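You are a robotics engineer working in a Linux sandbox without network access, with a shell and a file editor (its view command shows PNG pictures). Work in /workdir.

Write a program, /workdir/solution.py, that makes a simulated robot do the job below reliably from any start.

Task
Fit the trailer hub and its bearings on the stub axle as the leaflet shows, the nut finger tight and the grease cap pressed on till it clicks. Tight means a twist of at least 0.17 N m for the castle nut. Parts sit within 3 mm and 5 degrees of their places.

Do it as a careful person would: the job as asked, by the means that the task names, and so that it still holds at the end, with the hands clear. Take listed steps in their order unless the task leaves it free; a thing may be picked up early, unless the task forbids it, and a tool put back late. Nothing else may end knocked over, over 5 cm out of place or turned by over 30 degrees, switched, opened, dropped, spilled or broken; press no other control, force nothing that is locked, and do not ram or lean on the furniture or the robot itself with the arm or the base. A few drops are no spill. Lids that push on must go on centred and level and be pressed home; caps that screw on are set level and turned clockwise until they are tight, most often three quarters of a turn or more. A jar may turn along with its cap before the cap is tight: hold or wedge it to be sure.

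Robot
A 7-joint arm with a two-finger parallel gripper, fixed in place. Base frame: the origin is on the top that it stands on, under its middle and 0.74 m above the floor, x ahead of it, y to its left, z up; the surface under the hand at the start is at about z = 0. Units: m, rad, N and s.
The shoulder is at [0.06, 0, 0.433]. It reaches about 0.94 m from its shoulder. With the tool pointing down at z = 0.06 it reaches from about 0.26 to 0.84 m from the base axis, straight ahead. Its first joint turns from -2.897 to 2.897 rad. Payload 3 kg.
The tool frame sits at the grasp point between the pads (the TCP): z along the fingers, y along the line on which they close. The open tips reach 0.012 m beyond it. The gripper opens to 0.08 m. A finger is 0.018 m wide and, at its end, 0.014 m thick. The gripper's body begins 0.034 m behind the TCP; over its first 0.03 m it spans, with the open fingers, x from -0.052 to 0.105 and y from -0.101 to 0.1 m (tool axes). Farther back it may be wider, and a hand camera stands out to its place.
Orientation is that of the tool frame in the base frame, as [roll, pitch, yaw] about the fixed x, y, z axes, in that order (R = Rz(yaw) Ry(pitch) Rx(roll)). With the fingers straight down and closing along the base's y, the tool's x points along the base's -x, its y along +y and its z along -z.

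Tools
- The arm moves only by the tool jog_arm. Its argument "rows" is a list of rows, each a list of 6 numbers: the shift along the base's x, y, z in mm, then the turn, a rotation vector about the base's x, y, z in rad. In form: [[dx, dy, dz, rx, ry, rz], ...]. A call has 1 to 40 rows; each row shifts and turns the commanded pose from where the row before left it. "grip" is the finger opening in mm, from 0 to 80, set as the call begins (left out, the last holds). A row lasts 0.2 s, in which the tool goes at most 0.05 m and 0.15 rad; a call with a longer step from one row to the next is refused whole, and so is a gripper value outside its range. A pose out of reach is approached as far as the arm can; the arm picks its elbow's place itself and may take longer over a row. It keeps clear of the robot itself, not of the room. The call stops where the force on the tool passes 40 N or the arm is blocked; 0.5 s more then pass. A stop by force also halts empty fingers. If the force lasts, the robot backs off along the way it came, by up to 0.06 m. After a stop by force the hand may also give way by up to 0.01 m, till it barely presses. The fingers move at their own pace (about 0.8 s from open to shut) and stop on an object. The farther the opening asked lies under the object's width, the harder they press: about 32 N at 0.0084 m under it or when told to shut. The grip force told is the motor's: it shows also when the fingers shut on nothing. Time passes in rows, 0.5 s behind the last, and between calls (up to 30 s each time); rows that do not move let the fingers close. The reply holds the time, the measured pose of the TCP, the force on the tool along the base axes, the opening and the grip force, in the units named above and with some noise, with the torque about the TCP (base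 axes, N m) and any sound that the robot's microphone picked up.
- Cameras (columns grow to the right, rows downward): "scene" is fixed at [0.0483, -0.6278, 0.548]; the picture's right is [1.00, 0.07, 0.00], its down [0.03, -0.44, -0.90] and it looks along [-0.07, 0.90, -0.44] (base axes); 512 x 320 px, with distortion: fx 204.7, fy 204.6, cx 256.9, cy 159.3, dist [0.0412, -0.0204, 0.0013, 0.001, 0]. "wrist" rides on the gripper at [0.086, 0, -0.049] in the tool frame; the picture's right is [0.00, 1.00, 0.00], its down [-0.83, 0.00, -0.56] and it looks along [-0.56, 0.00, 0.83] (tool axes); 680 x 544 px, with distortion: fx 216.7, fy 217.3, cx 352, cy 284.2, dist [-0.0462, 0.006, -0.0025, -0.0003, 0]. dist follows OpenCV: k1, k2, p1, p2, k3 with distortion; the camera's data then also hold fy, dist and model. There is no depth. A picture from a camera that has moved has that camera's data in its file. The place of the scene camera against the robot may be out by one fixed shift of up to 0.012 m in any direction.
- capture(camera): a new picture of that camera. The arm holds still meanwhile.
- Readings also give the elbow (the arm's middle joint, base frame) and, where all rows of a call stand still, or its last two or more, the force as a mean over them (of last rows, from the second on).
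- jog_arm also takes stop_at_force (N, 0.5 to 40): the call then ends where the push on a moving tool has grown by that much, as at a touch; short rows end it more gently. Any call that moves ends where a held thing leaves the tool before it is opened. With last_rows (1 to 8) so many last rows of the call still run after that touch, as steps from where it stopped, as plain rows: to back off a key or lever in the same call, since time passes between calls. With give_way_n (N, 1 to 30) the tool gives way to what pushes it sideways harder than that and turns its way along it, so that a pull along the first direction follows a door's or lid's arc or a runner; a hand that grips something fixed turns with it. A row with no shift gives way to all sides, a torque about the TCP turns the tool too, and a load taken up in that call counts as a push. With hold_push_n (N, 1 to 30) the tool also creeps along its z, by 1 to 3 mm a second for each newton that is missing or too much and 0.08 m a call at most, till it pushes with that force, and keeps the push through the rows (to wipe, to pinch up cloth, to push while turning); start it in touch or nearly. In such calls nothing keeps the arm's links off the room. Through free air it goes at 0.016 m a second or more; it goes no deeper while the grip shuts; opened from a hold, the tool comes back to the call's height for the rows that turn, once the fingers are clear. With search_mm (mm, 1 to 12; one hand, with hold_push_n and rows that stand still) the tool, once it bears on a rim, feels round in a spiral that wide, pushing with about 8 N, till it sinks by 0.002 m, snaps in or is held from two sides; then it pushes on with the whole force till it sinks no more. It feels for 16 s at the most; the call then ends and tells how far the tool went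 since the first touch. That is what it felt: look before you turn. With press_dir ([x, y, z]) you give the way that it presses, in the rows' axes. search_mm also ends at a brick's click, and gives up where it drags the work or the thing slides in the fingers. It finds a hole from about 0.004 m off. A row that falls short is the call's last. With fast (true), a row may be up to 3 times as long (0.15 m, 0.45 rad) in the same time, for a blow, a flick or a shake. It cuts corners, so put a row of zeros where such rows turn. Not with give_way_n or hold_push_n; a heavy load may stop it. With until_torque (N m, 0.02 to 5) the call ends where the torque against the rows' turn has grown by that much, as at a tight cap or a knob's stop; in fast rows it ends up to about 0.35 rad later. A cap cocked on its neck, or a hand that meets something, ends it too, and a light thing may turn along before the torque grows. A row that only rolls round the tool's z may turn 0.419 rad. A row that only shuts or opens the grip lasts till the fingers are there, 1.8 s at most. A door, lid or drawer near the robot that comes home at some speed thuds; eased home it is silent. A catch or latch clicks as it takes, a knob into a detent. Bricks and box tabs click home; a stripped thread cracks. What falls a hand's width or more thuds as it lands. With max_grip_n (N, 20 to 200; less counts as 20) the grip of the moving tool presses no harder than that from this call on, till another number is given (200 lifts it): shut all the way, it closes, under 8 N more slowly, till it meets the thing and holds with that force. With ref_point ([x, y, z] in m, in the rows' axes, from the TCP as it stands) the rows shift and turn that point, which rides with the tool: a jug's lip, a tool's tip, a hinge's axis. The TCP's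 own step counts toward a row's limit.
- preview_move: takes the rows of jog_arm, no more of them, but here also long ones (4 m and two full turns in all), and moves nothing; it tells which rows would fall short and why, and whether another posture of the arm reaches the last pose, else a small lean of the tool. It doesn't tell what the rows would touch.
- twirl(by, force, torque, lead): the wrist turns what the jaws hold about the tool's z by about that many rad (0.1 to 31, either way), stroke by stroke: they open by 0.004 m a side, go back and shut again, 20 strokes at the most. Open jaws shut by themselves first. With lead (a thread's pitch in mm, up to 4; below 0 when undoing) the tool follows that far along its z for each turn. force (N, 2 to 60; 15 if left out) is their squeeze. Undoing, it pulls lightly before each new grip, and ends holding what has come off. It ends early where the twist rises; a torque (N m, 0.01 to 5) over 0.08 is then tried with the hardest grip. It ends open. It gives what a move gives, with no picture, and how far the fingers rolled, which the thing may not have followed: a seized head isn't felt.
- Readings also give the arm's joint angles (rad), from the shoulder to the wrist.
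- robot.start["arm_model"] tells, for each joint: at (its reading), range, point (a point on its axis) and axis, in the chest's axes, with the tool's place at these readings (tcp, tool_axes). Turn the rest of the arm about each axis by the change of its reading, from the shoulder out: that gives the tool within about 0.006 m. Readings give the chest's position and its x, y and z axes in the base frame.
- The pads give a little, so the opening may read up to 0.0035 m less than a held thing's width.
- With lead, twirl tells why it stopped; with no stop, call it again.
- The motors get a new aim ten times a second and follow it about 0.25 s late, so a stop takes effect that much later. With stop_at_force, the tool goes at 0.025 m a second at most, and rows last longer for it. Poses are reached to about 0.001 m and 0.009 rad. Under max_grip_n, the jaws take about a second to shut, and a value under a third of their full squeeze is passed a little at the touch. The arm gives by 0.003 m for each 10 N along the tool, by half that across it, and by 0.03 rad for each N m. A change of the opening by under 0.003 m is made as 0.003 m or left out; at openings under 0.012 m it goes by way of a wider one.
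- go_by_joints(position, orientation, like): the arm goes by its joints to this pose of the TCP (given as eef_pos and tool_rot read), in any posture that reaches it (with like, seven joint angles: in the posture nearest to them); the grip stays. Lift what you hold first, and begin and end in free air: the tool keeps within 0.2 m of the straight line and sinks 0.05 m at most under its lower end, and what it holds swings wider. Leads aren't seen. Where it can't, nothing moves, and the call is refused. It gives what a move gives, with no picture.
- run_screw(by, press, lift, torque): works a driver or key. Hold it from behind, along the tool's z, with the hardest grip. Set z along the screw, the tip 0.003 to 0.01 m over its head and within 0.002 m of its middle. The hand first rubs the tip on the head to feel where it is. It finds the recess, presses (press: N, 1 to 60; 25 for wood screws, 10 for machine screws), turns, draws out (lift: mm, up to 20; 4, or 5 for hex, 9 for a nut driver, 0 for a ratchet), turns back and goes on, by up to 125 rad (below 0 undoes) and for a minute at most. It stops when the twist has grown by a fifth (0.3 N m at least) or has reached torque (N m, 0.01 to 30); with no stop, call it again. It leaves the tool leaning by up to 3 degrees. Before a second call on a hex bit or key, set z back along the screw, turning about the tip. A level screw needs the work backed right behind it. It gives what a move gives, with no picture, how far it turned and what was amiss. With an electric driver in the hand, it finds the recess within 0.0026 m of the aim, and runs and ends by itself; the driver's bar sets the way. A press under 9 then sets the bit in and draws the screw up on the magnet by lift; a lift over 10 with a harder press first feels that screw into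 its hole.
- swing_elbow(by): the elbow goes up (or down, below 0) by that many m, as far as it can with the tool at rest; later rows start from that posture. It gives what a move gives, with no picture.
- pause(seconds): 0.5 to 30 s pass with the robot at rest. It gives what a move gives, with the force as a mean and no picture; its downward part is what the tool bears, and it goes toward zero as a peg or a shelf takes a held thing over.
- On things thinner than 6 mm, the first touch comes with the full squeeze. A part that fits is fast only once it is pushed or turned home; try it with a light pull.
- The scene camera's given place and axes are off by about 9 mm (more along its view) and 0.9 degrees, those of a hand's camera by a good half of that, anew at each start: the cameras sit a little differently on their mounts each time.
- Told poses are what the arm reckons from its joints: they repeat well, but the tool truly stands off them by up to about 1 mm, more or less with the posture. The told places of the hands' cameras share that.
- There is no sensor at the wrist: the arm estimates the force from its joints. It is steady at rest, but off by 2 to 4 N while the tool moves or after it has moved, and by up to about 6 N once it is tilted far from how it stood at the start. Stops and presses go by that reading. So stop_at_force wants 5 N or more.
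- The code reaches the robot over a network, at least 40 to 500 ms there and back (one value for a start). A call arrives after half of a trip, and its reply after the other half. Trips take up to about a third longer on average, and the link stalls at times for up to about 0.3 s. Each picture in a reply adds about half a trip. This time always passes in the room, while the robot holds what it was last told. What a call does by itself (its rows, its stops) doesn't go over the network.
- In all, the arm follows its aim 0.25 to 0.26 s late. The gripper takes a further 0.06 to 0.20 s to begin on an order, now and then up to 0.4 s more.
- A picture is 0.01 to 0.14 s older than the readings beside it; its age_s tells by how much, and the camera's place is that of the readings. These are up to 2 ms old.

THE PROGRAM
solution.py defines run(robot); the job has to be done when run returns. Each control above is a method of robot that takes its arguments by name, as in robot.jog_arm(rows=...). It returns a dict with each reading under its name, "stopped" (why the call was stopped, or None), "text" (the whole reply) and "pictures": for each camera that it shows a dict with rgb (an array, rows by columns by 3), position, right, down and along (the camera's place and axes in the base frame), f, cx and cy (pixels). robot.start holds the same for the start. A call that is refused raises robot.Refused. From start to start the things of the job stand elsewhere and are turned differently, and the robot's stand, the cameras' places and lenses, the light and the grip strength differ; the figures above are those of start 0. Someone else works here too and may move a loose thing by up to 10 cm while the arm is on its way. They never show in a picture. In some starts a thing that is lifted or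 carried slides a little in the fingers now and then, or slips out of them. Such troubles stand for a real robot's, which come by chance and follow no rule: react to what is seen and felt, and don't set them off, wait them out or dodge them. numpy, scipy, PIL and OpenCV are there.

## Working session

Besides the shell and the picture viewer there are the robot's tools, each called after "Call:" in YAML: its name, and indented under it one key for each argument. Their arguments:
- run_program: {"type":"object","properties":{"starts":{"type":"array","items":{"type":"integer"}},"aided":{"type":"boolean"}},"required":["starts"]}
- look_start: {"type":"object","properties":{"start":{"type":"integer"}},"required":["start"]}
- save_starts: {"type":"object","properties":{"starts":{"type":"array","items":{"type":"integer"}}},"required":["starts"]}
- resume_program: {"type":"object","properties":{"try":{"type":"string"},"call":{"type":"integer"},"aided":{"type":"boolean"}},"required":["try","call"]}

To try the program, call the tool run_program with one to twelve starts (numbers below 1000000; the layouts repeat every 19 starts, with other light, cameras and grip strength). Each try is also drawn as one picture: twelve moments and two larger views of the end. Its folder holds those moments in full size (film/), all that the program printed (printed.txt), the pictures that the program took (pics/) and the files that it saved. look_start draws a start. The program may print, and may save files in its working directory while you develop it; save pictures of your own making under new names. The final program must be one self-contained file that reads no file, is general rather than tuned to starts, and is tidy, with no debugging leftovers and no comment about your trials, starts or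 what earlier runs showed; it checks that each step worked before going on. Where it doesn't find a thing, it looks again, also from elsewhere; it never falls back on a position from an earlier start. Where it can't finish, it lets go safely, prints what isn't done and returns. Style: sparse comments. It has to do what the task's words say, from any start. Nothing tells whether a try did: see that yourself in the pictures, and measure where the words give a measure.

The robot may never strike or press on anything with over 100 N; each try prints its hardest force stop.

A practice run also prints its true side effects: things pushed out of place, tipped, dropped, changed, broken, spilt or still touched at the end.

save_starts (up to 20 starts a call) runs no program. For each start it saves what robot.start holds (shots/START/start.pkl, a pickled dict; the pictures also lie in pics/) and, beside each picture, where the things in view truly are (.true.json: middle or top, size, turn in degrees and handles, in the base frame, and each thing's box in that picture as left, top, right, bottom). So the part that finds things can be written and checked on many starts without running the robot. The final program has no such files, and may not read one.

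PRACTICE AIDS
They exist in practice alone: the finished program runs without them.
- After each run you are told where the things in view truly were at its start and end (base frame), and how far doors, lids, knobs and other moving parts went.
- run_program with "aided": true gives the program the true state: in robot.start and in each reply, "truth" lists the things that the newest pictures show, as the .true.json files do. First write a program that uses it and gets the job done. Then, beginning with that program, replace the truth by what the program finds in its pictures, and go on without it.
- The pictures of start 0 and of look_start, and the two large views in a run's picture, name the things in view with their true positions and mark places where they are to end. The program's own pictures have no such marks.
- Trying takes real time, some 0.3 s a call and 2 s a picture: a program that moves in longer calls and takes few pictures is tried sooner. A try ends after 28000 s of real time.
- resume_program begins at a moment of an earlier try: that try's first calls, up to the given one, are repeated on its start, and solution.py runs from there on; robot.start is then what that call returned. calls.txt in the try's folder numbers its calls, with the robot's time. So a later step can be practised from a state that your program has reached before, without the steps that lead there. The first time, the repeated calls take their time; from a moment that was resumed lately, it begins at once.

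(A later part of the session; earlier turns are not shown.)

```bash
cd /workdir && ls && ls src src_v036 dev runs | head -120 && wc -l src/*.py
```

```text
dev
pics
runs
shots
solution.py
src
src_v036
start0
dev:
a.png
aided1.py
aided2.py
b.png
c.png
cal.pkl
cal2.pkl
collect1.py
crops.py
data.py
e1.py
e10.py
e11.py
e12.py
e13.py
e14.py
e15.py
e16.py
e2.py
e3.py
e4.py
e5.py
e6.py
e7.py
e8.py
e9.py
faults.py
fixed5.pkl
geo.py
hough.py
kin.py
lg.sh
lib0.py
m1.py
m2.py
near.sh
o.png
o1.png
plate0.py
recal.py
restore.py
seats.py
sheet.py
shots.py
spy.py
t_77.py
t_cal.py
t_cal2.py
t_conf.py
t_err.py
t_find.py
t_hunt.py
t_lie.py
t_match.py
t_nut.py
t_nut2.py
t_plan.py
t_q2.py
t_survey.py
t_v.py
t_way.py

runs:
002_start1
003_start14
004_start14
005_start1
006_start1
007_start1
008_start1
009_start1
010_start1
011_start0
011_start1
011_start10
011_start11
011_start2
011_start3
011_start4
011_start5
011_start6
011_start7
011_start8
011_start9
012_start12
012_start13
012_start14
012_start15
012_start16
012_start17
012_start18
013_start20
013_start5
014_start5
015_start1
016_start24
016_start26
016_start37
017_start24
018_start38
018_start40
018_start41
018_start42
018_start44
018_start46
018_start47
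018_start48
018_start49
018_start50
018_start51
018_start52
019_start38
020_start38
021_start50
022_start50
023_start53
024_start53
025_start53
026_start53
  112 src/a_cam.py
  103 src/b1_axle.py
   13 src/b2_bench.py
   11 src/b3_edges.py
   87 src/b4_parts.py
   98 src/b5_find.py
  138 src/c_arm.py
  118 src/d_room.py
  525 src/e_job.py
 1205 total
```

```bash
cd /workdir && cat src/e_job.py
```

```text
TIP, TIP_CORNER = np.array([0.0, 0.0, 0.012]), np.array([-0.009, 0.0, 0.012])
LEVEL = np.zeros(3)
CAMERA_LOW, CAMERA_UP = np.radians(25), np.radians(-92)
# The finger opening and the force with which each part is pressed home.
PRESSES = {SEAL: (0.033, 30), LARGE: (0.027, 30), HUB: (0.034, 20), SMALL: (0.022, 30),
           WASHER: (0.021, 12), NUT: (0.014, 8), CAP: (0.020, 30)}
PUSH_FITS = (SEAL, LARGE, SMALL, CAP)


class Pose:
    def __init__(self, position, yaw, lean=LEVEL):
        self.position, self.yaw, self.lean = position, yaw, lean
        self.rotation = attitude(yaw, lean)

    def __iter__(self):
        return iter((self.position, self.yaw, self.lean))

    def raised(self, z):
        return Pose(at(self.position, z), self.yaw, self.lean)

    def shifted(self, shift):
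        return Pose(self.position + shift, self.yaw, self.lean)

    def points(self, opening):
        return self.position + hand_points(opening) @ self.rotation.T

    def within_reach(self):
        return min(reach_margins(self.position, self.rotation)) > 0


class Grasp:
    """A hold on a part; `pitch` is the hand's lean at which the part hangs upright, `gap` the room round the open hand."""

    def __init__(self, seen, pose, pitch, opening, gap):
        self.part, self.pose, self.pitch, self.opening, self.gap = seen.part, pose, pitch, opening, gap
        self.offset = (seen.centre - pose.position) @ pose.rotation
        self.width = None

    def holding_at(self, centre, yaw, pitch):
        lean = lean_toward(yaw, pitch)
        return Pose(centre - attitude(yaw, lean) @ self.offset, yaw, lean)


class Job:
    def __init__(self, robot):
        self.robot, self.arm = robot, Arm(robot)
        self.room = self.grasp = None
        self.waiting = list(PARTS)
        self.tumbled = {}  # parts that may lie any way up, with the pictures that show them
        self.last_place = {}
        self.failed_holds, self.let_down = [], []

    # Moving about

    def first_reachable(self, options, path):
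        """Of options given as (cost, pose, ...), the cheapest whose path the arm can follow."""
        for option in sorted(options, key=lambda option: option[0])[:25]:
            if self.arm.reaches([tuple(pose) for pose in path(option[1])]):
                return option[1:]
        raise OutOfReach("no pose within the arm's reach")

    def axle_yaw(self, yaw):
        ahead = bearing_of(self.room.axle)
        return np.clip(yaw, ahead - 1.6, ahead + 3.2)

    def rise(self, z=CRUISE):
        arm = self.arm
        if arm.position[2] < z - 0.002:
            self.move(Pose(at(arm.position, z), arm.yaw, arm.lean))

    def move(self, pose, **options):
        """A move through free air, taken up again if it is halted."""
        for _ in range(3):
            if self.arm.go(*pose, step=0.025 if self.grasp else 0.035, **options) or self.dropped():
                return
        raise Trouble("the arm's way is blocked")

    def travel(self, pose, **options):
        """Goes to a pose at cruising height or over it, turning the hand over the axle where there is room."""
        hanging = np.hypot(self.grasp.part.radius, self.grasp.part.grasp) if self.grasp else 0
        arm, z = self.arm, max(pose.position[2], CRUISE, AXLE_TOP + 0.01 + hanging)
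        self.rise(z)
        near = np.linalg.norm((pose.position - arm.position)[:2]) < 0.03 and abs(pose.yaw - arm.yaw) < 0.3
        if not near:
            for yaw in (self.axle_yaw(arm.yaw), self.axle_yaw(pose.yaw)):
                if np.linalg.norm(arm.position[:2] - self.room.axle) > 0.02 or abs(yaw - arm.yaw) > 0.1:
                    self.move(Pose(at(self.room.axle, z), yaw))
        self.move(pose.raised(z), **options)

    # Looking

    def sweep(self, xy):
        """Four close pictures all round, from as near to `xy` as the hand has room to turn."""
        ends = [at(xy + share * (self.room.axle - xy), CRUISE) for share in np.linspace(0, 1, 21)]
        place = next((end for end in ends if Pose(end, 0).within_reach() and self.room.margin(end)[0] > 0.1), ends[-1])
        yaws = self.turns_at(place)
        self.travel(Pose(place, yaws[0]), grip=80)
        return self.views_round(place, yaws)

    def overview(self, aside):
        """Four pictures of the whole bench."""
        place = lookout(bearing_of(self.room.axle) + aside)
        yaws = self.turns_at(place)
        self.travel(Pose(at(self.room.axle, CRUISE), self.axle_yaw(yaws[0])))
        self.move(Pose(lookout(bearing_of(self.room.axle)), self.arm.yaw))
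        views = self.views_round(place, yaws)
        self.move(Pose(lookout(bearing_of(self.room.axle)), self.axle_yaw(self.arm.yaw)))
        return views

    def turns_at(self, place):
        yaws = bearing_of(place) + np.array([-1.5, 0, 1.5, 3.0])
        return yaws if self.arm.yaw < yaws.mean() else yaws[::-1]

    def views_round(self, place, yaws):
        views = []
        for yaw in yaws:
            self.move(Pose(place, yaw))
            views.append(self.arm.look())
        return views

    def find_axle(self):
        arm = self.arm
        views = [View(self.robot.start["pictures"][camera]) for camera in ("wrist", "scene")]
        self.rise(0.35)
        for bearing in (0.0, 0.7, -0.7, 1.4, -1.4, None):
            for rough in (plate for plate in map(find_plate, views) if plate is not None):
                place = at(rough, HIGH) + 0.06 * flat(bearing_of(rough))
                self.move(Pose(at(place, 0.35), bearing_of(place) - 1.5), grip=80)
                views = self.views_round(place, self.turns_at(place))
                for plate in (plate for plate in map(find_plate, views) if plate is not None):
                    plate, mount, miss = calibrate(views, plate, np.zeros(6))
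                    if miss < 0.8:
                        arm.mount = mount
                        return plate, views
                self.rise(0.35)
            if bearing is not None:
                place = at(SHOULDER, 0.38) + 0.42 * flat(bearing)
                self.move(Pose(place, bearing))
                views = self.views_round(place, bearing + np.array([0, 1.5, -1.5]))
        raise Trouble("the stub axle was not found")

    def survey(self):
        plate, views = self.find_axle()
        self.room = Room(plate, views)
        plate, self.arm.mount, _ = calibrate(views + self.sweep(plate[:2]), plate, self.arm.mount)
        self.room = room = Room(plate, views)
        for part in (HUB, WASHER, SEAL, CAP, LARGE, SMALL, NUT):
            seen = find_among(views, part, *room.spots(views, part, room.axle, 0.44), tumbled=False)[0]
            self.last_place[part] = seen.xy
            if seen.score > 0.5:
                self.remember(seen)
                room.clutter &= room.grid.beyond(seen.xy, part.radius + 0.025)

    def remember(self, seen):
        room, part = self.room, seen.part
        room.parts[part], self.last_place[part] = seen, seen.xy
        if part is HUB:
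            room.free(seen.xy, 0.1)
        if part is WASHER and abs(seen.foot - PEG_SHOULDER) < 0.002:
            room.stand = seen.xy

    def lose(self, part, near, fell):
        """Forgets where a part lies; if it `fell`, it may lie any way up."""
        self.room.parts.pop(part, None)
        self.last_place[part] = near[:2]
        if fell:
            self.tumbled[part] = []

    def doubt(self, seen, fell=False):
        """Gives up a sighting that has led to nothing."""
        self.let_down.append((seen.part, seen.xy))
        self.lose(seen.part, seen.xy, fell)

    def likeliest(self, views, part, centre, reach, tumbled, visited=()):
        room = self.room
        spots, odds = room.spots(views, part, centre, reach)
        odds -= 0.3 * room.grid.read(room.clutter, spots) + 0.4 * np.linalg.norm(spots[:, :2] - self.last_place[part], axis=1)
        for xy in [xy for other, xy in self.let_down if other is part] + 2 * list(visited):
            odds -= 0.15 * (np.linalg.norm(spots[:, :2] - xy, axis=1) < 0.025)
        return find_among(views, part, spots, odds, tumbled)

    def search(self, part):
        """Looks closely round the part's last place, then at the likeliest places on the whole bench, asking less each time."""
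        place, found, visited = self.last_place[part], [], []
        for attempt in range(6):
            views, tumbled = self.sweep(place), part in self.tumbled or attempt > 0
            if self.room.hub_fitted:
                self.room.see_studs(views)
            seen, merit = self.likeliest(views, part, place, 0.05 if attempt else 0.125, tumbled)
            visited += [seen.xy] + [place] * (attempt > 0)
            found.append((merit * (seen.score > 0.55), seen, views if tumbled else None))
            merit, seen, views = max(found, key=lambda entry: entry[0])
            if merit > 0.9 - 0.11 * attempt:
                if views:
                    self.tumbled[part] = views
                return self.remember(seen)
            place = self.likeliest(self.overview((0, 0.4, -0.4)[attempt % 3]), part, self.room.axle, 0.5, True, visited)[0].xy
        raise Trouble(f"the {part.name} was not found")

    def confirm(self, views, seen):
        """The sighting made exact in new pictures, or None if the part is not there."""
        part, tumbled = seen.part, seen.part in self.tumbled
        if tumbled:
            self.tumbled[part] += views[-1:]
            exact = find_lie(self.tumbled[part], part, patch(seen.xy, seen.foot, 0.008, 0.002))
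        else:
            exact = find_level(views, part, patch(seen.xy, seen.foot, 0.012, 0.002))
        if best_at(views[-1:], part, patch(exact.xy, exact.centre[2], 0.001, 0.001), exact.rotation).score < (0.43 if tumbled else 0.58):
            return self.doubt(seen)
        self.remember(exact)
        return exact

    # Taking and laying down

    def holds(self, seen, opening, depth):
        """The ways to take the part with the TCP `depth` behind its middle, each with its cost."""
        part, room = seen.part, self.room
        by_shape = part is HUB or (part is NUT and seen.tilt < 0.5)
        headings = np.arange(0, 6.28, part.period) + (part is NUT) * np.pi / 2 if by_shape else np.radians(np.arange(0, 360, 10))
        lowest = seen.foot + (-0.002 if part is WASHER and abs(seen.foot - PEG_SHOULDER) < 0.002 else 0.0012)
        hand, way_out = hand_points(opening), room.way_out(seen)
        for heading, pitch in product(headings, np.radians(np.arange(-235, 126, 5))):
            rotation = seen.rotation @ attitude(heading, lean_toward(heading, pitch))
            if rotation[2, 2] > -0.6 or abs(rotation[2, 1]) > (0.5 if by_shape else 0.1):
                continue
            heading, lean = heading_and_lean(rotation)
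            yaw = wrist_yaw(heading, seen.xy)
            if yaw is None:
                continue
            points = hand @ rotation.T
            position = seen.centre - depth * rotation[:, 2]
            position[2] = max(position[2], lowest - points[len(BODY):, 2].min())
            pose = Pose(position, yaw, lean)
            if not pose.within_reach() or position[2] + points[:len(BODY), 2].min() < 0.001:
                continue
            gaps = room.gaps(position + way_out + points, but=part)
            if way_out.any():
                gaps = np.minimum(gaps, room.gaps(position + points, but=part, overhang=True))
            cost = crowding(gaps) + 0.08 * abs(yaw - self.arm.yaw) + 10 * min(abs(pitch), 0.6) + 2 * np.linalg.norm(lean)
            cost += 10 * min(1, max(0, pitch - CAMERA_LOW, CAMERA_UP - pitch)) * (abs(pitch) > 0.6)
            cost += sum(3 for other, failed in self.failed_holds if other is part and np.trace(failed.T @ rotation) > 2.8)
            yield cost, pose, Grasp(seen, pose, pitch, opening, gaps.min())

    def plan_grasp(self, seen):
        """Where the part is hemmed in, the fingers open less and take only its top."""
        part, options, way_out = seen.part, [], self.room.way_out(seen)
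        usual = part.grasp - part.height / 2
        for extra, (slack, depth) in enumerate([(0.014, usual), (0.008, usual), (0.008, max(usual, part.height / 2 + 0.005))]):
            options += [(cost + extra, *rest) for cost, *rest in self.holds(seen, part.width + slack, depth)]
            if options and min(options, key=lambda option: option[0])[2].gap > 0.002:
                break
        return self.first_reachable(options, lambda pose: [pose.shifted(way_out).raised(CRUISE), pose.shifted(way_out), pose])[1]

    def approach(self, seen):
        """Goes over the part, looking at it twice on the way; returns the hold and the sighting, or None."""
        arm, views = self.arm, []
        for close in (False, True):
            grasp, way_out = self.plan_grasp(seen), self.room.way_out(seen)
            entry = grasp.pose.shifted(way_out)
            self.travel(entry.raised(CRUISE), grip=1000 * grasp.opening)
            if close:
                above = entry.raised(seen.top + 0.03)
                arm.go(*above) if grasp.gap > 0.001 else arm.creep(*above)
            if np.linalg.norm(way_out) > 0.01:
                continue
            views.append(arm.look())
            axis, seen = seen.rotation[:, 2], self.confirm(views, seen)
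            if seen is None or (close and seen.rotation[:, 2] @ axis < np.cos(0.2)):
                return None
        yaw, lean = grasp.pose.yaw, grasp.pose.lean
        if seen.part.period and seen.tilt < 0.1:
            spin = np.arctan2(seen.rotation[1, 0], seen.rotation[0, 0]) + (seen.part is NUT) * np.pi / 2
            change = wrap(spin - yaw, seen.part.period)
            yaw, lean = yaw + change, turn(change * UP) @ lean
        grasp.pose = Pose(seen.centre - attitude(yaw, lean) @ grasp.offset, yaw, lean)
        return grasp, seen

    def pick(self, part):
        """One try at taking the part; on success `self.grasp` is set."""
        arm = self.arm
        self.rise()
        arm.unwind(bearing_of(self.room.axle))
        if part not in self.room.parts:
            self.search(part)
        try:
            ready = self.approach(self.room.parts[part])
        except OutOfReach:
            return self.doubt(self.room.parts[part])
        if ready is None:
            return
        grasp, seen = ready
        way_out = self.room.way_out(seen)
        entry = grasp.pose.shifted(way_out)
        arm.settle(*entry.raised(arm.position[2]))
        if arm.creep(*entry) and way_out.any():
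            arm.creep(*grasp.pose)
        arrived = np.linalg.norm(arm.position - grasp.pose.position) < 0.004
        if arrived:
            self.close_on(seen, grasp)
        if way_out.any():
            arm.go(*entry.raised(arm.position[2] + 0.002), step=0.004, stop_at_force=12)
        if self.grasp is None:
            self.failed_holds.append((part, grasp.pose.rotation))
            self.doubt(seen, fell=True) if arrived else self.lose(part, seen.xy, fell=True)

    def close_on(self, seen, grasp):
        arm, part = self.arm, seen.part
        grasp.offset = (seen.centre - arm.position) @ arm.rotation
        arm.grip(0.0395, max_grip_n=35) if part is SEAL else arm.grip(0, max_grip_n=20)
        grasp.width = arm.width
        if arm.reply["gripper_force"] > 0.7 and (part is SEAL or -0.003 < arm.width - part.width < 0.003 + 0.003 * (seen.tilt > 0.5)):
            self.grasp = grasp
            self.room.parts.pop(part)
            self.tumbled.pop(part, None)
        else:
            arm.grip(grasp.opening)

    def dropped(self):
        """Whether the part in the hand has just been lost."""
        arm, grasp = self.arm, self.grasp
        if grasp is None:
            return False
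        arm.jog(np.zeros((2, 6)))
        if arm.reply["gripper_force"] > 0.7 and arm.width > grasp.width - 0.006:
            return False
        raise Dropped

    def lay_down(self, sure=False):
        """Lays the held part on a free spot, as near to upright as the hand can turn it; `sure`: it sits in the fingers as planned."""
        arm, room, grasp, part = self.arm, self.room, self.grasp, self.grasp.part
        # Bearings tip over onto their narrow ends; the nut and the cap rest on their sides halfway.
        left = {LARGE: 1.08, SMALL: 1.35, CAP: 1.78}.get(part, np.pi / 2) if grasp.pitch < -2 else 0.55
        pitch = np.clip(grasp.pitch, max(CAMERA_UP, min(-0.8, grasp.pitch + left)), CAMERA_LOW)
        rise = part.rise(turn((pitch - grasp.pitch) * flat(np.pi / 2)))
        options = []
        for spot in patch(room.axle, 0.0, 0.32, 0.04):
            free = min(room.gaps(patch(spot, 0.0, part.radius + 0.02, 0.01)).min(), room.margin(spot)[0] - 0.09)
            if free < 0 or min(reach_margins(at(spot, 0.013), attitude(0))) < 0.02:
                continue
            for yaw in bearing_of(spot) + np.arange(-1.6, 3.3, 0.4):
                pose = grasp.holding_at(spot + rise * UP, yaw, pitch)
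                pose.position[2] += max(0, 0.001 + 0.008 * (pitch < -1.4) - pose.points(part.width + 0.014)[:, 2].min())
                if pose.within_reach() and pose.raised(CRUISE).within_reach():
                    cost = crowding(room.gaps(pose.points(part.width + 0.014))) - 20 * min(free, 0.05)
                    options.append((cost + np.linalg.norm((spot - arm.position)[:2]) + 0.05 * abs(yaw - arm.yaw), pose, spot))
        pose, spot = self.first_reachable(options, lambda pose: [Pose(at(pose.position, CRUISE), pose.yaw), pose.raised(CRUISE), pose])
        self.travel(pose.raised(CRUISE))
        self.move(pose.raised(pose.position[2] + (0.015 if sure else 0.03)))
        arm.creep(*pose, force=6)
        self.release()
        self.lose(part, spot, fell=not sure or abs(pitch - grasp.pitch) > 0.1)
        self.rise()

    def release(self):
        if self.grasp:
            self.arm.grip(self.grasp.part.width + 0.014)
        self.grasp = None

    # At the axle

    def over_axle(self, foot, yaw, shift=LEVEL):
        part = self.grasp.part
        return self.grasp.holding_at(at(self.room.axle, foot + part.height / 2) + shift, yaw, self.grasp.pitch)

    def thread_on(self):
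        """Carries the held part over the axle and lowers it until it bears; returns the height of its top, or None if it won't go on."""
        arm, part = self.arm, self.grasp.part
        start, end = AXLE_TOP + (0.014 if part is CAP else 0.008), part.seat - part.height - 0.012
        yaws = sorted(self.axle_yaw(arm.yaw + np.arange(-5, 5, 0.2)), key=lambda yaw: abs(yaw - arm.yaw))
        yaw = next((yaw for yaw in yaws if self.over_axle(start, yaw).within_reach()), yaws[0])
        above = self.over_axle(start, yaw)
        self.rise(above.position[2] + 0.008)
        self.move(above.raised(above.position[2] + 0.008))
        tries = []
        for along, across in ((0, 0), (1.3, 0), (-1.3, 0), (0, 1.3), (0, -1.3), (2.6, 0), (-2.6, 0), (4, 0), (-4, 0), (None, None)):
            shift = min(tries, key=lambda tried: tried[0])[1] if along is None else (along * flat(yaw) + across * flat(yaw + np.pi / 2)) / 1000
            self.rise(above.position[2])
            arm.settle(*self.over_axle(start, yaw, shift))
            self.dropped()
            low = self.over_axle(end, yaw, shift)
            arm.creep(*low.raised(max(low.position[2], 0.081)))
            foot = start + arm.position[2] - above.position[2]
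            tries.append((foot + 0.0005 * bool(tries), shift))
            if foot < (0.092 if part is CAP else AXLE_TOP - 0.0015):
                return foot + part.height
        return foot + part.height if foot < 0.106 else None

    def run_nut_down(self):
        """Turns the nut between the fingers down its thread; tells whether it came tight."""
        arm = self.arm
        arm.grip(0, max_grip_n=200)
        self.grasp = None
        tight = any(arm.twirl(31, 0.25) for _ in range(3))
        arm.twirl(0.4, 0.35)
        arm.grip(NUT.width + 0.014)
        return tight

    def pressing_pose(self, part, opening):
        """The fingertips on both sides of the seated part's top; leant over for parts too low for the palm to clear the axle."""
        top = at(self.room.axle, part.seat)
        if part.seat > 0.07:
            return Pose(top + TIP, self.axle_yaw(self.arm.yaw))
        options = []
        for yaw in bearing_of(top) + np.radians(np.arange(-100, 191, 10)):
            lean = lean_toward(yaw, np.radians(-55))
            pose = Pose(top - attitude(yaw, lean) @ TIP_CORNER, yaw, lean)
            toward_robot = np.cos(yaw - bearing_of(top))
            if toward_robot > -0.45 and pose.within_reach() and pose.raised(CRUISE).within_reach():
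                options.append((crowding(self.room.gaps(pose.points(opening), axle=False)) - 0.3 * toward_robot, pose))
        return self.first_reachable(options, lambda pose: [Pose(at(top, CRUISE), pose.yaw), pose.raised(CRUISE), pose])[0]

    def press(self, part, pose, start, force):
        """Feels down from `start` above the pose and presses on what it meets; returns how far above the pose that is."""
        arm, seat = self.arm, pose.position[2]
        self.rise(seat + start)
        arm.settle(*pose.raised(seat + start))
        if not arm.creep(*pose.raised(seat - 0.007)) and (part in PUSH_FITS or arm.position[2] > seat + 0.001):
            touch = arm.position[2]
            arm.go(*pose.raised(touch + 0.002))
            arm.creep(*pose.raised(touch - 0.028), force=force)
        return arm.position[2] - seat

    def press_home(self, part, top):
        """Presses the part down from `top`; returns how far above its seat it stays."""
        opening, force = PRESSES[part]
        self.rise(max(CRUISE, top + 0.025))
        cruise = self.arm.position[2]
        pose = self.pressing_pose(part, opening)
        self.move(Pose(at(self.room.axle, cruise), pose.yaw), grip=1000 * opening)
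        self.arm.settle(*pose.raised(cruise))
        proud = self.press(part, pose, max(top - part.seat, 0) + 0.01, force)
        for _ in range(3):
            if part is NUT or proud < -0.0017 or (proud < 0.0013 and (part is not CAP or self.arm.clicked)):
                break
            # A cocked part is levelled by pressing near its rim.
            for side in (1, -1):
                self.press(part, pose.shifted(side * 0.42 * min(part.radius, 0.024) * flat(pose.yaw)), proud + 0.01, force)
            proud = self.press(part, pose, proud + 0.01, force + 5)
        self.rise(cruise)
        self.move(Pose(at(self.room.axle, cruise), pose.yaw))
        return proud

    def restart_nut(self, proud):
        """A nut that has missed the thread's start lies loose: it is lifted until it catches or comes off, and set down again."""
        arm, axle = self.arm, self.room.axle
        seated = NUT.seat - NUT.height + NUT.grasp
        self.move(Pose(at(axle, CRUISE), arm.yaw), grip=1000 * (NUT.width + 0.014))
        arm.creep(at(axle, seated + proud), arm.yaw, LEVEL)
        arm.grip(0, max_grip_n=20)
        if arm.creep(at(axle, AXLE_TOP + 0.003 + NUT.grasp), arm.yaw, LEVEL):
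            arm.creep(at(axle, seated), arm.yaw, LEVEL)

    def tighten(self, top):
        """Runs down the nut, which lies on the thread or in the fingers; returns how far above its seat it stays."""
        tight = self.grasp is not None and self.run_nut_down()
        proud = self.press_home(NUT, top)
        for _ in range(3):
            if proud < -0.0017 or (tight and proud < 0.0015):
                return proud
            self.restart_nut(proud)
            tight = self.run_nut_down()
            proud = self.press_home(NUT, top)
        if not tight:
            raise Trouble("the castle nut does not come tight")
        return proud

    def fit(self, part):
        arm = self.arm
        for _ in range(14):
            self.pick(part)
            if self.grasp is None:
                continue
            arm.clicked = False
            try:
                askew = abs(self.grasp.pitch) > (0.02 if part is NUT else 0.6) or (part is NUT and self.grasp.offset[2] > 0.008)
                top = None if askew else self.thread_on()
                if top is None:
                    self.lay_down(sure=askew)
                    continue
            except Dropped:
                self.release()
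                if np.linalg.norm(arm.position[:2] - self.room.axle) > part.radius + 0.015:
                    self.lose(part, arm.position, fell=True)
                    continue
                top = AXLE_TOP + part.height
            if part is NUT:
                proud = self.tighten(top)
            else:
                self.release()
                proud = 0 if part is HUB and abs(top - part.seat) < 0.001 else self.press_home(part, top)
            if proud > 0.0022:
                raise Trouble(f"the {part.name} stays {1000 * proud:.0f} mm above its seat")
            if proud < -0.0017:
                self.lose(part, self.room.axle, fell=True)
            elif part is CAP and not arm.clicked:
                raise Trouble("the grease cap does not click")
            else:
                return
        raise Trouble(f"the {part.name} could not be brought to the axle")

    def let_go(self):
        """Leaves the hand empty and clear of the work."""
        try:
            if self.grasp:
                self.lay_down()
        except (Trouble, Dropped, self.robot.Refused):
            self.release()
        self.arm.go(at(self.arm.position, max(self.arm.position[2], HIGH)), None, self.arm.lean)

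    def run(self):
        try:
            self.survey()
            while self.waiting:
                self.fit(self.waiting[0])
                self.room.hub_fitted |= self.waiting.pop(0) is HUB
            print("Done: the hub is fitted, the nut is tight and the cap is on.")
        except Exception as trouble:
            print(f"Stopped: {trouble}. Not fitted: {', '.join(part.name for part in self.waiting)}.")
        self.let_go()


def run(robot):
    Job(robot).run()
```

```bash
cd /workdir && cat src/a_cam.py src/b1_axle.py src/b2_bench.py src/b3_edges.py src/b4_parts.py
```

```text
"""Fits the trailer hub on its stub axle: seal, bearing, hub, bearing, washer, nut, cap."""
from contextlib import suppress
from functools import cached_property
from itertools import product

import cv2
import numpy as np
from scipy import ndimage
from scipy.optimize import least_squares
from scipy.spatial.transform import Rotation

UP = np.array([0.0, 0.0, 1.0])
SHOULDER = np.array([0.06, 0.0])


class Trouble(Exception):
    """A step that cannot be finished."""


class OutOfReach(Trouble):
    """None of the poses that would do can be reached."""


class Dropped(Exception):
    """The held part has left the fingers."""


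def turn(vector):
    return Rotation.from_rotvec(vector).as_matrix()


def flat(angle):
    return np.array([np.cos(angle), np.sin(angle), 0.0])


def at(xy, z):
    return np.array([xy[0], xy[1], z])


def wrap(angle, period=2 * np.pi):
    return (angle + period / 2) % period - period / 2


class View:
    """A picture with its camera; `mount` corrects the told pose (shift and turn in the camera's axes)."""

    def __init__(self, picture, mount=np.zeros(6)):
        self.picture = picture
        self.rgb = picture["rgb"]
        u, _, v = np.linalg.svd(np.array([picture["right"], picture["down"], picture["along"]]))
        self.told = u @ v
        self.focal = np.array([picture["f"], picture.get("fy", picture["f"])])
        self.middle = np.array([picture["cx"], picture["cy"]])
        self.dist = np.asarray(picture.get("dist", np.zeros(5)), float)
        self.remount(mount)

    def remount(self, mount):
        self.eye = self.picture["position"] + mount[:3] @ self.told
        self.axes = turn(mount[3:]) @ self.told

    @cached_property
    def edges(self):
        return edge_field(self.rgb, 0.7)

    @cached_property
    def bench(self):
        return bench_likeness(self.rgb)

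    def project(self, points):
        q = (points - self.eye) @ self.axes.T
        depth = np.maximum(q[..., 2], 1e-4)
        x, y = q[..., 0] / depth, q[..., 1] / depth
        r2 = x * x + y * y
        k1, k2, p1, p2, k3 = self.dist
        gain = 1 + r2 * (k1 + r2 * (k2 + r2 * k3))
        uv = np.stack([x * gain + 2 * p1 * x * y + p2 * (r2 + 2 * x * x),
                       y * gain + p1 * (r2 + 2 * y * y) + 2 * p2 * x * y], -1) * self.focal + self.middle
        uv[r2 > 6] = -1000
        return uv

    def inside(self, uv):
        height, width = self.rgb.shape[:2]
        return (uv[..., 0] > 1) & (uv[..., 0] < width - 2) & (uv[..., 1] > 1) & (uv[..., 1] < height - 2)

    def sample(self, image, uv):
        shape = uv.shape[:-1]
        uv = uv.astype(np.float32).reshape(-1, shape[-1], 2)
        return cv2.remap(image, uv, None, cv2.INTER_LINEAR).reshape(shape + image.shape[2:])


class Grid:
    """A square, level map round a point: rows run along y, columns along x."""

    def __init__(self, centre, half, step):
        self.step = step
        self.size = 2 * int(round(half / step)) + 1
        self.corner = np.asarray(centre[:2], float) - step * (self.size // 2)

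    def points(self, z):
        line = np.arange(self.size) * self.step
        x, y = np.meshgrid(self.corner[0] + line, self.corner[1] + line)
        return np.stack([x, y, np.full_like(x, z)], -1)

    def place(self, column, row):
        return self.corner + self.step * np.array([column, row])

    def beyond(self, xy, radius):
        return np.linalg.norm(self.points(0.0)[..., :2] - xy, axis=-1) > radius

    def read(self, values, points):
        column, row = ((points[:, :2] - self.corner) / self.step).T
        return ndimage.map_coordinates(values.astype(float), [row, column], order=1, mode="nearest")


PLATE_HALF, PLATE_TOP = 0.065, 0.009
AXLE_TOP, FLANGE_TOP, PEG_SHOULDER = 0.114, 0.063, 0.016


def find_plate(view):
    """Middle and turn of the axle's blue base plate, or None."""
    grid = Grid([0.3, 0.0], 0.9, 0.003)
    uv = view.project(grid.points(PLATE_TOP))
    red, green, blue = np.moveaxis(view.sample(view.rgb, uv).astype(np.float32) + 8, -1, 0)
    best = None
    for limit in (0.1, 0.2, 0.32):
        mask = (np.log(blue / green) > 0.6 * limit) & (np.log(blue / red) > 0.15 + limit) & view.inside(uv)
        mask = cv2.morphologyEx(mask.astype(np.uint8), cv2.MORPH_OPEN, np.ones((2, 2)))
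        for outline in cv2.findContours(mask, cv2.RETR_EXTERNAL, cv2.CHAIN_APPROX_SIMPLE)[0]:
            (column, row), sides, degrees = cv2.minAreaRect(outline)
            misfit = np.abs(np.array(sides) * grid.step - 2 * PLATE_HALF).max()
            if misfit > 0.025 or cv2.contourArea(cv2.convexHull(outline)) < 0.8 * sides[0] * sides[1]:
                continue
            angles = np.linspace(0, 2 * np.pi, 40)
            ring = np.rint(np.array([[row], [column]]) + 0.11 / grid.step * np.array([np.sin(angles), np.cos(angles)]))
            ring = tuple(np.clip(ring, 0, grid.size - 1).astype(int))
            if np.mean(green[ring] > 1.1 * red[ring]) > 0.4 and (best is None or misfit < best[0]):
                best = misfit, np.r_[grid.place(column, row), np.radians(degrees)]


def nearest_edges(view, image, points, outward, reach, signed=False):
    """Where the picture's strongest edge lies beside each point of an outline."""
    uv = view.project(points)
    along = view.project(points + 1e-4 * outward) - uv
    normal = along[:, ::-1] * [1, -1] / np.linalg.norm(along, axis=1, keepdims=True)
    offsets = np.arange(-reach - 1, reach + 1.01, 0.5)
    profile = view.sample(image, uv[:, None] + offsets[:, None] * normal[:, None])
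    slope = profile[:, 2:] - profile[:, :-2]
    slope = slope if signed else np.linalg.norm(slope, axis=-1)
    peak = slope[:, 1:-1].argmax(1) + 1
    before, top, after = (slope[np.arange(len(uv)), peak + k] for k in (-1, 0, 1))
    shift = offsets[peak + 1] + 0.25 * (before - after) / np.minimum(before - 2 * top + after, -1e-6)
    found = view.inside(uv) & (top >= np.maximum(before, after)) & (top > 0.3 * np.median(top))
    return uv + shift[:, None] * normal, normal, found


def plate_outline(plate, eye):
    """Points of the plate's top edges that stand against the bench, in the plate's frame, and their tangents."""
    points, tangents = [], []
    for side in np.arange(4) * np.pi / 2:
        if (eye - at(plate, 0)) @ flat(side + plate[2]) < PLATE_HALF - 0.003:
            tangent = flat(side + np.pi / 2)
            points += [PLATE_HALF * flat(side) + s * tangent + PLATE_TOP * UP for s in np.linspace(-0.055, 0.055, 24)]
            tangents += [tangent] * 24
    return np.array(points), np.array(tangents)


def axle_outline(plate, eye):
    """Points of the axle's silhouette, in the plate's frame, and their tangents."""
    offset = eye[:2] - plate[:2]
    facing = np.arctan2(offset[1], offset[0]) - plate[2]
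    points, tangents = [], []
    for radius, z, middle, half in AXLE_ARCS:
        for angle in facing + middle + np.linspace(-half, half, 16):
            points.append(radius * flat(angle) + z * UP)
            tangents.append(flat(angle + np.pi / 2))
    for radius, low, high in AXLE_SIDES:
        for side in (-1, 1):
            angle = facing + side * np.arccos(min(1, radius / np.linalg.norm(offset)))
            points += [radius * flat(angle) + z * UP for z in np.linspace(low, high, 6)]
            tangents += [UP] * 6
    return np.array(points), np.array(tangents)


AXLE_ARCS = [(0.022, PLATE_TOP, 0, 1.2), (0.0066, AXLE_TOP - 0.001, np.pi, 1.0)]
AXLE_SIDES = [(0.022, 0.015, 0.031), (0.0095, 0.075, 0.096)]


def calibrate(views, plate, mount):
    """Fits the plate's pose and the hand camera's mounting error to the outlines in all views."""
    state = np.r_[plate, mount]
    colours = [cv2.GaussianBlur(view.rgb.astype(np.float32), (0, 0), 0.7) for view in views]

    def placed(points, state):
        return points @ turn(state[2] * UP).T + at(state, 0)

    def misses(state):
        found = [state[3:6] / 0.004 * 0.3, state[6:] / 0.008 * 0.3]
        for view, points, targets, normals in marks:
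            view.remount(state[3:])
            found.append(((view.project(placed(points, state)) - targets) * normals).sum(1))
        return np.concatenate(found)

    for reach in (14, 7, 3, 2, 1.5):
        marks = []
        for view, colour in zip(views, colours):
            view.remount(state[3:])
            outlines = [(plate_outline, colour[..., 2] - colour[..., 1], True)] + [(axle_outline, colour, False)] * (reach < 4)
            for outline, image, signed in outlines:
                points, tangents = outline(state, view.eye)
                tangents = tangents @ turn(state[2] * UP).T
                targets, normals, found = nearest_edges(view, image, placed(points, state), tangents, reach, signed)
                marks.append((view, points[found], targets[found], normals[found]))
        state = least_squares(misses, state, loss="cauchy", f_scale=reach / 4, x_scale=0.001).x
    return state[:3], state[3:], np.median(np.abs(misses(state)))


def bench_likeness(rgb):
    """Per pixel, from 0 to 1: how much it has the green of the bench top."""
    red, green, blue = np.moveaxis(np.log(cv2.GaussianBlur(rgb.astype(np.float32), (0, 0), 0.8) + 5), -1, 0)
    tint = green - (red + blue) / 2
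    sure = (green - red > 0.08) & (green - blue > -0.03) & (tint > 0.08)
    if sure.mean() < 0.01:
        return np.zeros(rgb.shape[:2], np.float32)
    likeness = np.minimum.reduce([(tint / np.median(tint[sure]) - 0.25) / 0.4,
                                  ((green - red) / np.median((green - red)[sure]) - 0.05) / 0.35,
                                  (green - blue - np.median((green - blue)[sure]) + 0.4) / 0.15])
    return np.clip(likeness, 0, 1).astype(np.float32)


def edge_field(rgb, blur):
    """Per pixel the doubled direction of the colour edge there, its length near 1 on a clear edge."""
    logs = np.log(cv2.GaussianBlur(rgb.astype(np.float32), (0, 0), blur) + 12)
    colour = logs @ np.array([[0.3, 1.6, 0.6], [0.5, -1.6, 0.6], [0.2, 0.0, -1.2]], np.float32)
    dx, dy = cv2.Sobel(colour, -1, 1, 0), cv2.Sobel(colour, -1, 0, 1)
    xx, yy, xy = (dx * dx).sum(-1), (dy * dy).sum(-1), (dx * dy).sum(-1)
    energy = xx + yy
    level = 0.6 * energy + 0.4 * cv2.GaussianBlur(energy, (0, 0), 2.5 * blur) + 4 * np.median(energy)
    return np.stack([xx - yy, 2 * xy], -1) / level[..., None]


# A shape is a table of edge points in mm: place, tangent, the two surfaces' normals, and 1 if it shows only in profile.
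def rim(radius, z, face, outer=True, middle=(0, 0), count=32):
    return [np.r_[at(middle, z) + radius * flat(a), flat(a + np.pi / 2), face * UP if face else flat(a),
                  flat(a) if outer else face * UP, 0] for a in np.arange(count) * 2 * np.pi / count]


def wall(low, high):
    """The profile of a round side between two (radius, z)."""
    slope = (high[0] - low[0]) / (high[1] - low[1])
    return [np.r_[radius * flat(a) + z * UP, slope * flat(a) + UP, flat(a - np.pi / 24) - slope * UP, flat(a + np.pi / 24) - slope * UP, 1]
            for a in np.arange(24) * np.pi / 12 for radius, z in np.linspace(low, high, 6)[1:-1]]


def nut_edges():
    edges = rim(7.4, 0, -1, False) + rim(7.4, 10.5, 1, False, count=12)
    for a in np.arange(6) * np.pi / 3:
        out, along = flat(a), flat(a + np.pi / 2)
        edges += [np.r_[12.1 * out + s * along + 0.5 * UP, along, -UP, out, 0] for s in np.linspace(-5, 5, 5)]
        edges += [np.r_[12.1 * out + s * along + 10.5 * UP, along, UP, out, 0] for s in (-5.3, 5.3)]
        edges += [np.r_[12.0 * out + s * along + 13 * UP, UP, out, out, 0] for s in (-3.5, 3.5)]
        edges += [np.r_[12.0 * out + s * along + 15 * UP, along, UP, out, 0] for s in (-2.5, 0, 2.5)]
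        edges += [np.r_[7.8 * out + s * along + 15 * UP, along, UP, UP, 0] for s in (-2, 2)]
        edges += [np.r_[10 * out + s * along + 15 * UP, out, UP, UP, 0] for s in (-3.5, 3.5)]
        edges += [np.r_[13.9 * flat(a + np.pi / 6) + z * UP, UP, out, flat(a + np.pi / 3), 0] for z in (2, 5, 8)]
    return edges


class Part:
    """Sizes in m: `width` between the jaws, `grasp` the TCP over its foot, `seat` its top when fitted.

    `likeness` is how well a true sighting matches `edges`; `period` is the turn after which it looks the same.
    """

    def __init__(self, name, radius, height, width, grasp, seat, likeness, edges, period=None):
        self.name, self.radius, self.height, self.width = name, radius, height, width
        self.grasp, self.seat, self.likeness, self.period = grasp, seat, likeness, period
        self.edges = np.array(edges)
        self.edges[:, :3] = self.edges[:, :3] / 1000 - height / 2 * UP

    def rise(self, rotation):
        """Height of its middle over its lowest point."""
        return max(-(self.edges[:, :3] @ rotation[2]).min(), abs(rotation[2, 2]) * self.height / 2)


SEAL = Part("oil seal", 0.024, 0.009, 0.048, 0.0132, 0.043, 1.0,
            rim(24, 9, 1) + rim(15.3, 9, 1, False) + rim(19.3, 9, 1, False) + rim(24, 0.5, -1) + rim(15.3, 0, -1, False)
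            + wall((24, 0), (24, 9)))
LARGE = Part("large bearing", 0.0225, 0.016, 0.0435, 0.0132, 0.060, 0.82,
             rim(19.2, 16, 1, False) + rim(12.5, 15.7, 1, False) + rim(22, 1, -1) + rim(12.5, 0.3, -1, False)
             + wall((22.3, 1), (20.5, 15)))
HUB = Part("hub", 0.06, 0.06, 0.052, 0.052, 0.095, 0.63,
           rim(22.8, 60, 1) + rim(19.6, 60, 1, False) + rim(26.1, 52, 0) + rim(60.2, 28, 1, count=64) + rim(26.1, 28.5, 0)
           + rim(60.2, 21, -1, False)
           + [edge for x in (-35, 35) for y in (-35, 35) for edge in rim(5.7, 54, 1, middle=(x, y), count=12)], np.pi / 2)
SMALL = Part("small bearing", 0.019, 0.014, 0.037, 0.0145, 0.098, 0.95,
             rim(18.3, 14, 1) + rim(9.9, 13.7, 1, False) + rim(17, 1.5, 0) + rim(15.7, 0, -1, False) + rim(9.9, 0.3, -1, False)
             + wall((17, 1), (18.7, 13)))
WASHER = Part("washer", 0.017, 0.004, 0.033, 0.010, 0.102, 1.05,
              rim(17.1, 4, 1) + rim(8.3, 4, 1, False) + rim(17.1, 0, -1) + rim(8.3, 0, -1, False))
NUT = Part("castle nut", 0.014, 0.015, 0.024, 0.0132, 0.117, 0.58, nut_edges(), np.pi / 3)
CAP = Part("grease cap", 0.026, 0.036, 0.051, 0.025, 0.123, 0.92,
           rim(23.3, 36, 1, False) + rim(25.7, 33, 0) + rim(26.2, 0.5, -1) + rim(23, 0, -1, False) + wall((26, 0), (25.8, 33)))
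PARTS = [SEAL, LARGE, HUB, SMALL, WASHER, NUT, CAP]


def showing(view, edges, centres, rotation):
    """For each centre, the edge points' places and which of them face the camera."""
    places = centres[:, None] + edges[:, :3] @ rotation.T
    first, second = (((view.eye - places) * (edges[:, k:k + 3] @ rotation.T)).sum(-1) > 0 for k in (6, 9))
    return places, np.where(edges[:, 12] > 0, first != second, first | second)


def match(views, part, centres, rotation):
    """For each centre: how well the pictures' edges follow the part's, from 0 to 1, and how much edge that rests on."""
    total = weight = 0
    for view in views:
        edges = part.edges[showing(view, part.edges, centres[::len(centres) // 20 + 1], rotation)[1].any(0)]
        places, seen = showing(view, edges, centres, rotation)
        uv = view.project(places)
        du, dv = np.moveaxis(view.project(places + 1e-4 * edges[:, 3:6] @ rotation.T) - uv, -1, 0)
        field = view.sample(view.edges, uv)
        response = (field[..., 0] * (dv * dv - du * du) - 2 * field[..., 1] * du * dv) / (du * du + dv * dv + 1e-12)
        share = seen * view.inside(uv) / np.linalg.norm(view.eye - centres, axis=1, keepdims=True) ** 2
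        total, weight = total + (response * share).sum(1), weight + share.sum(1)
    return total / (weight + 0.5 * len(part.edges)), weight
```

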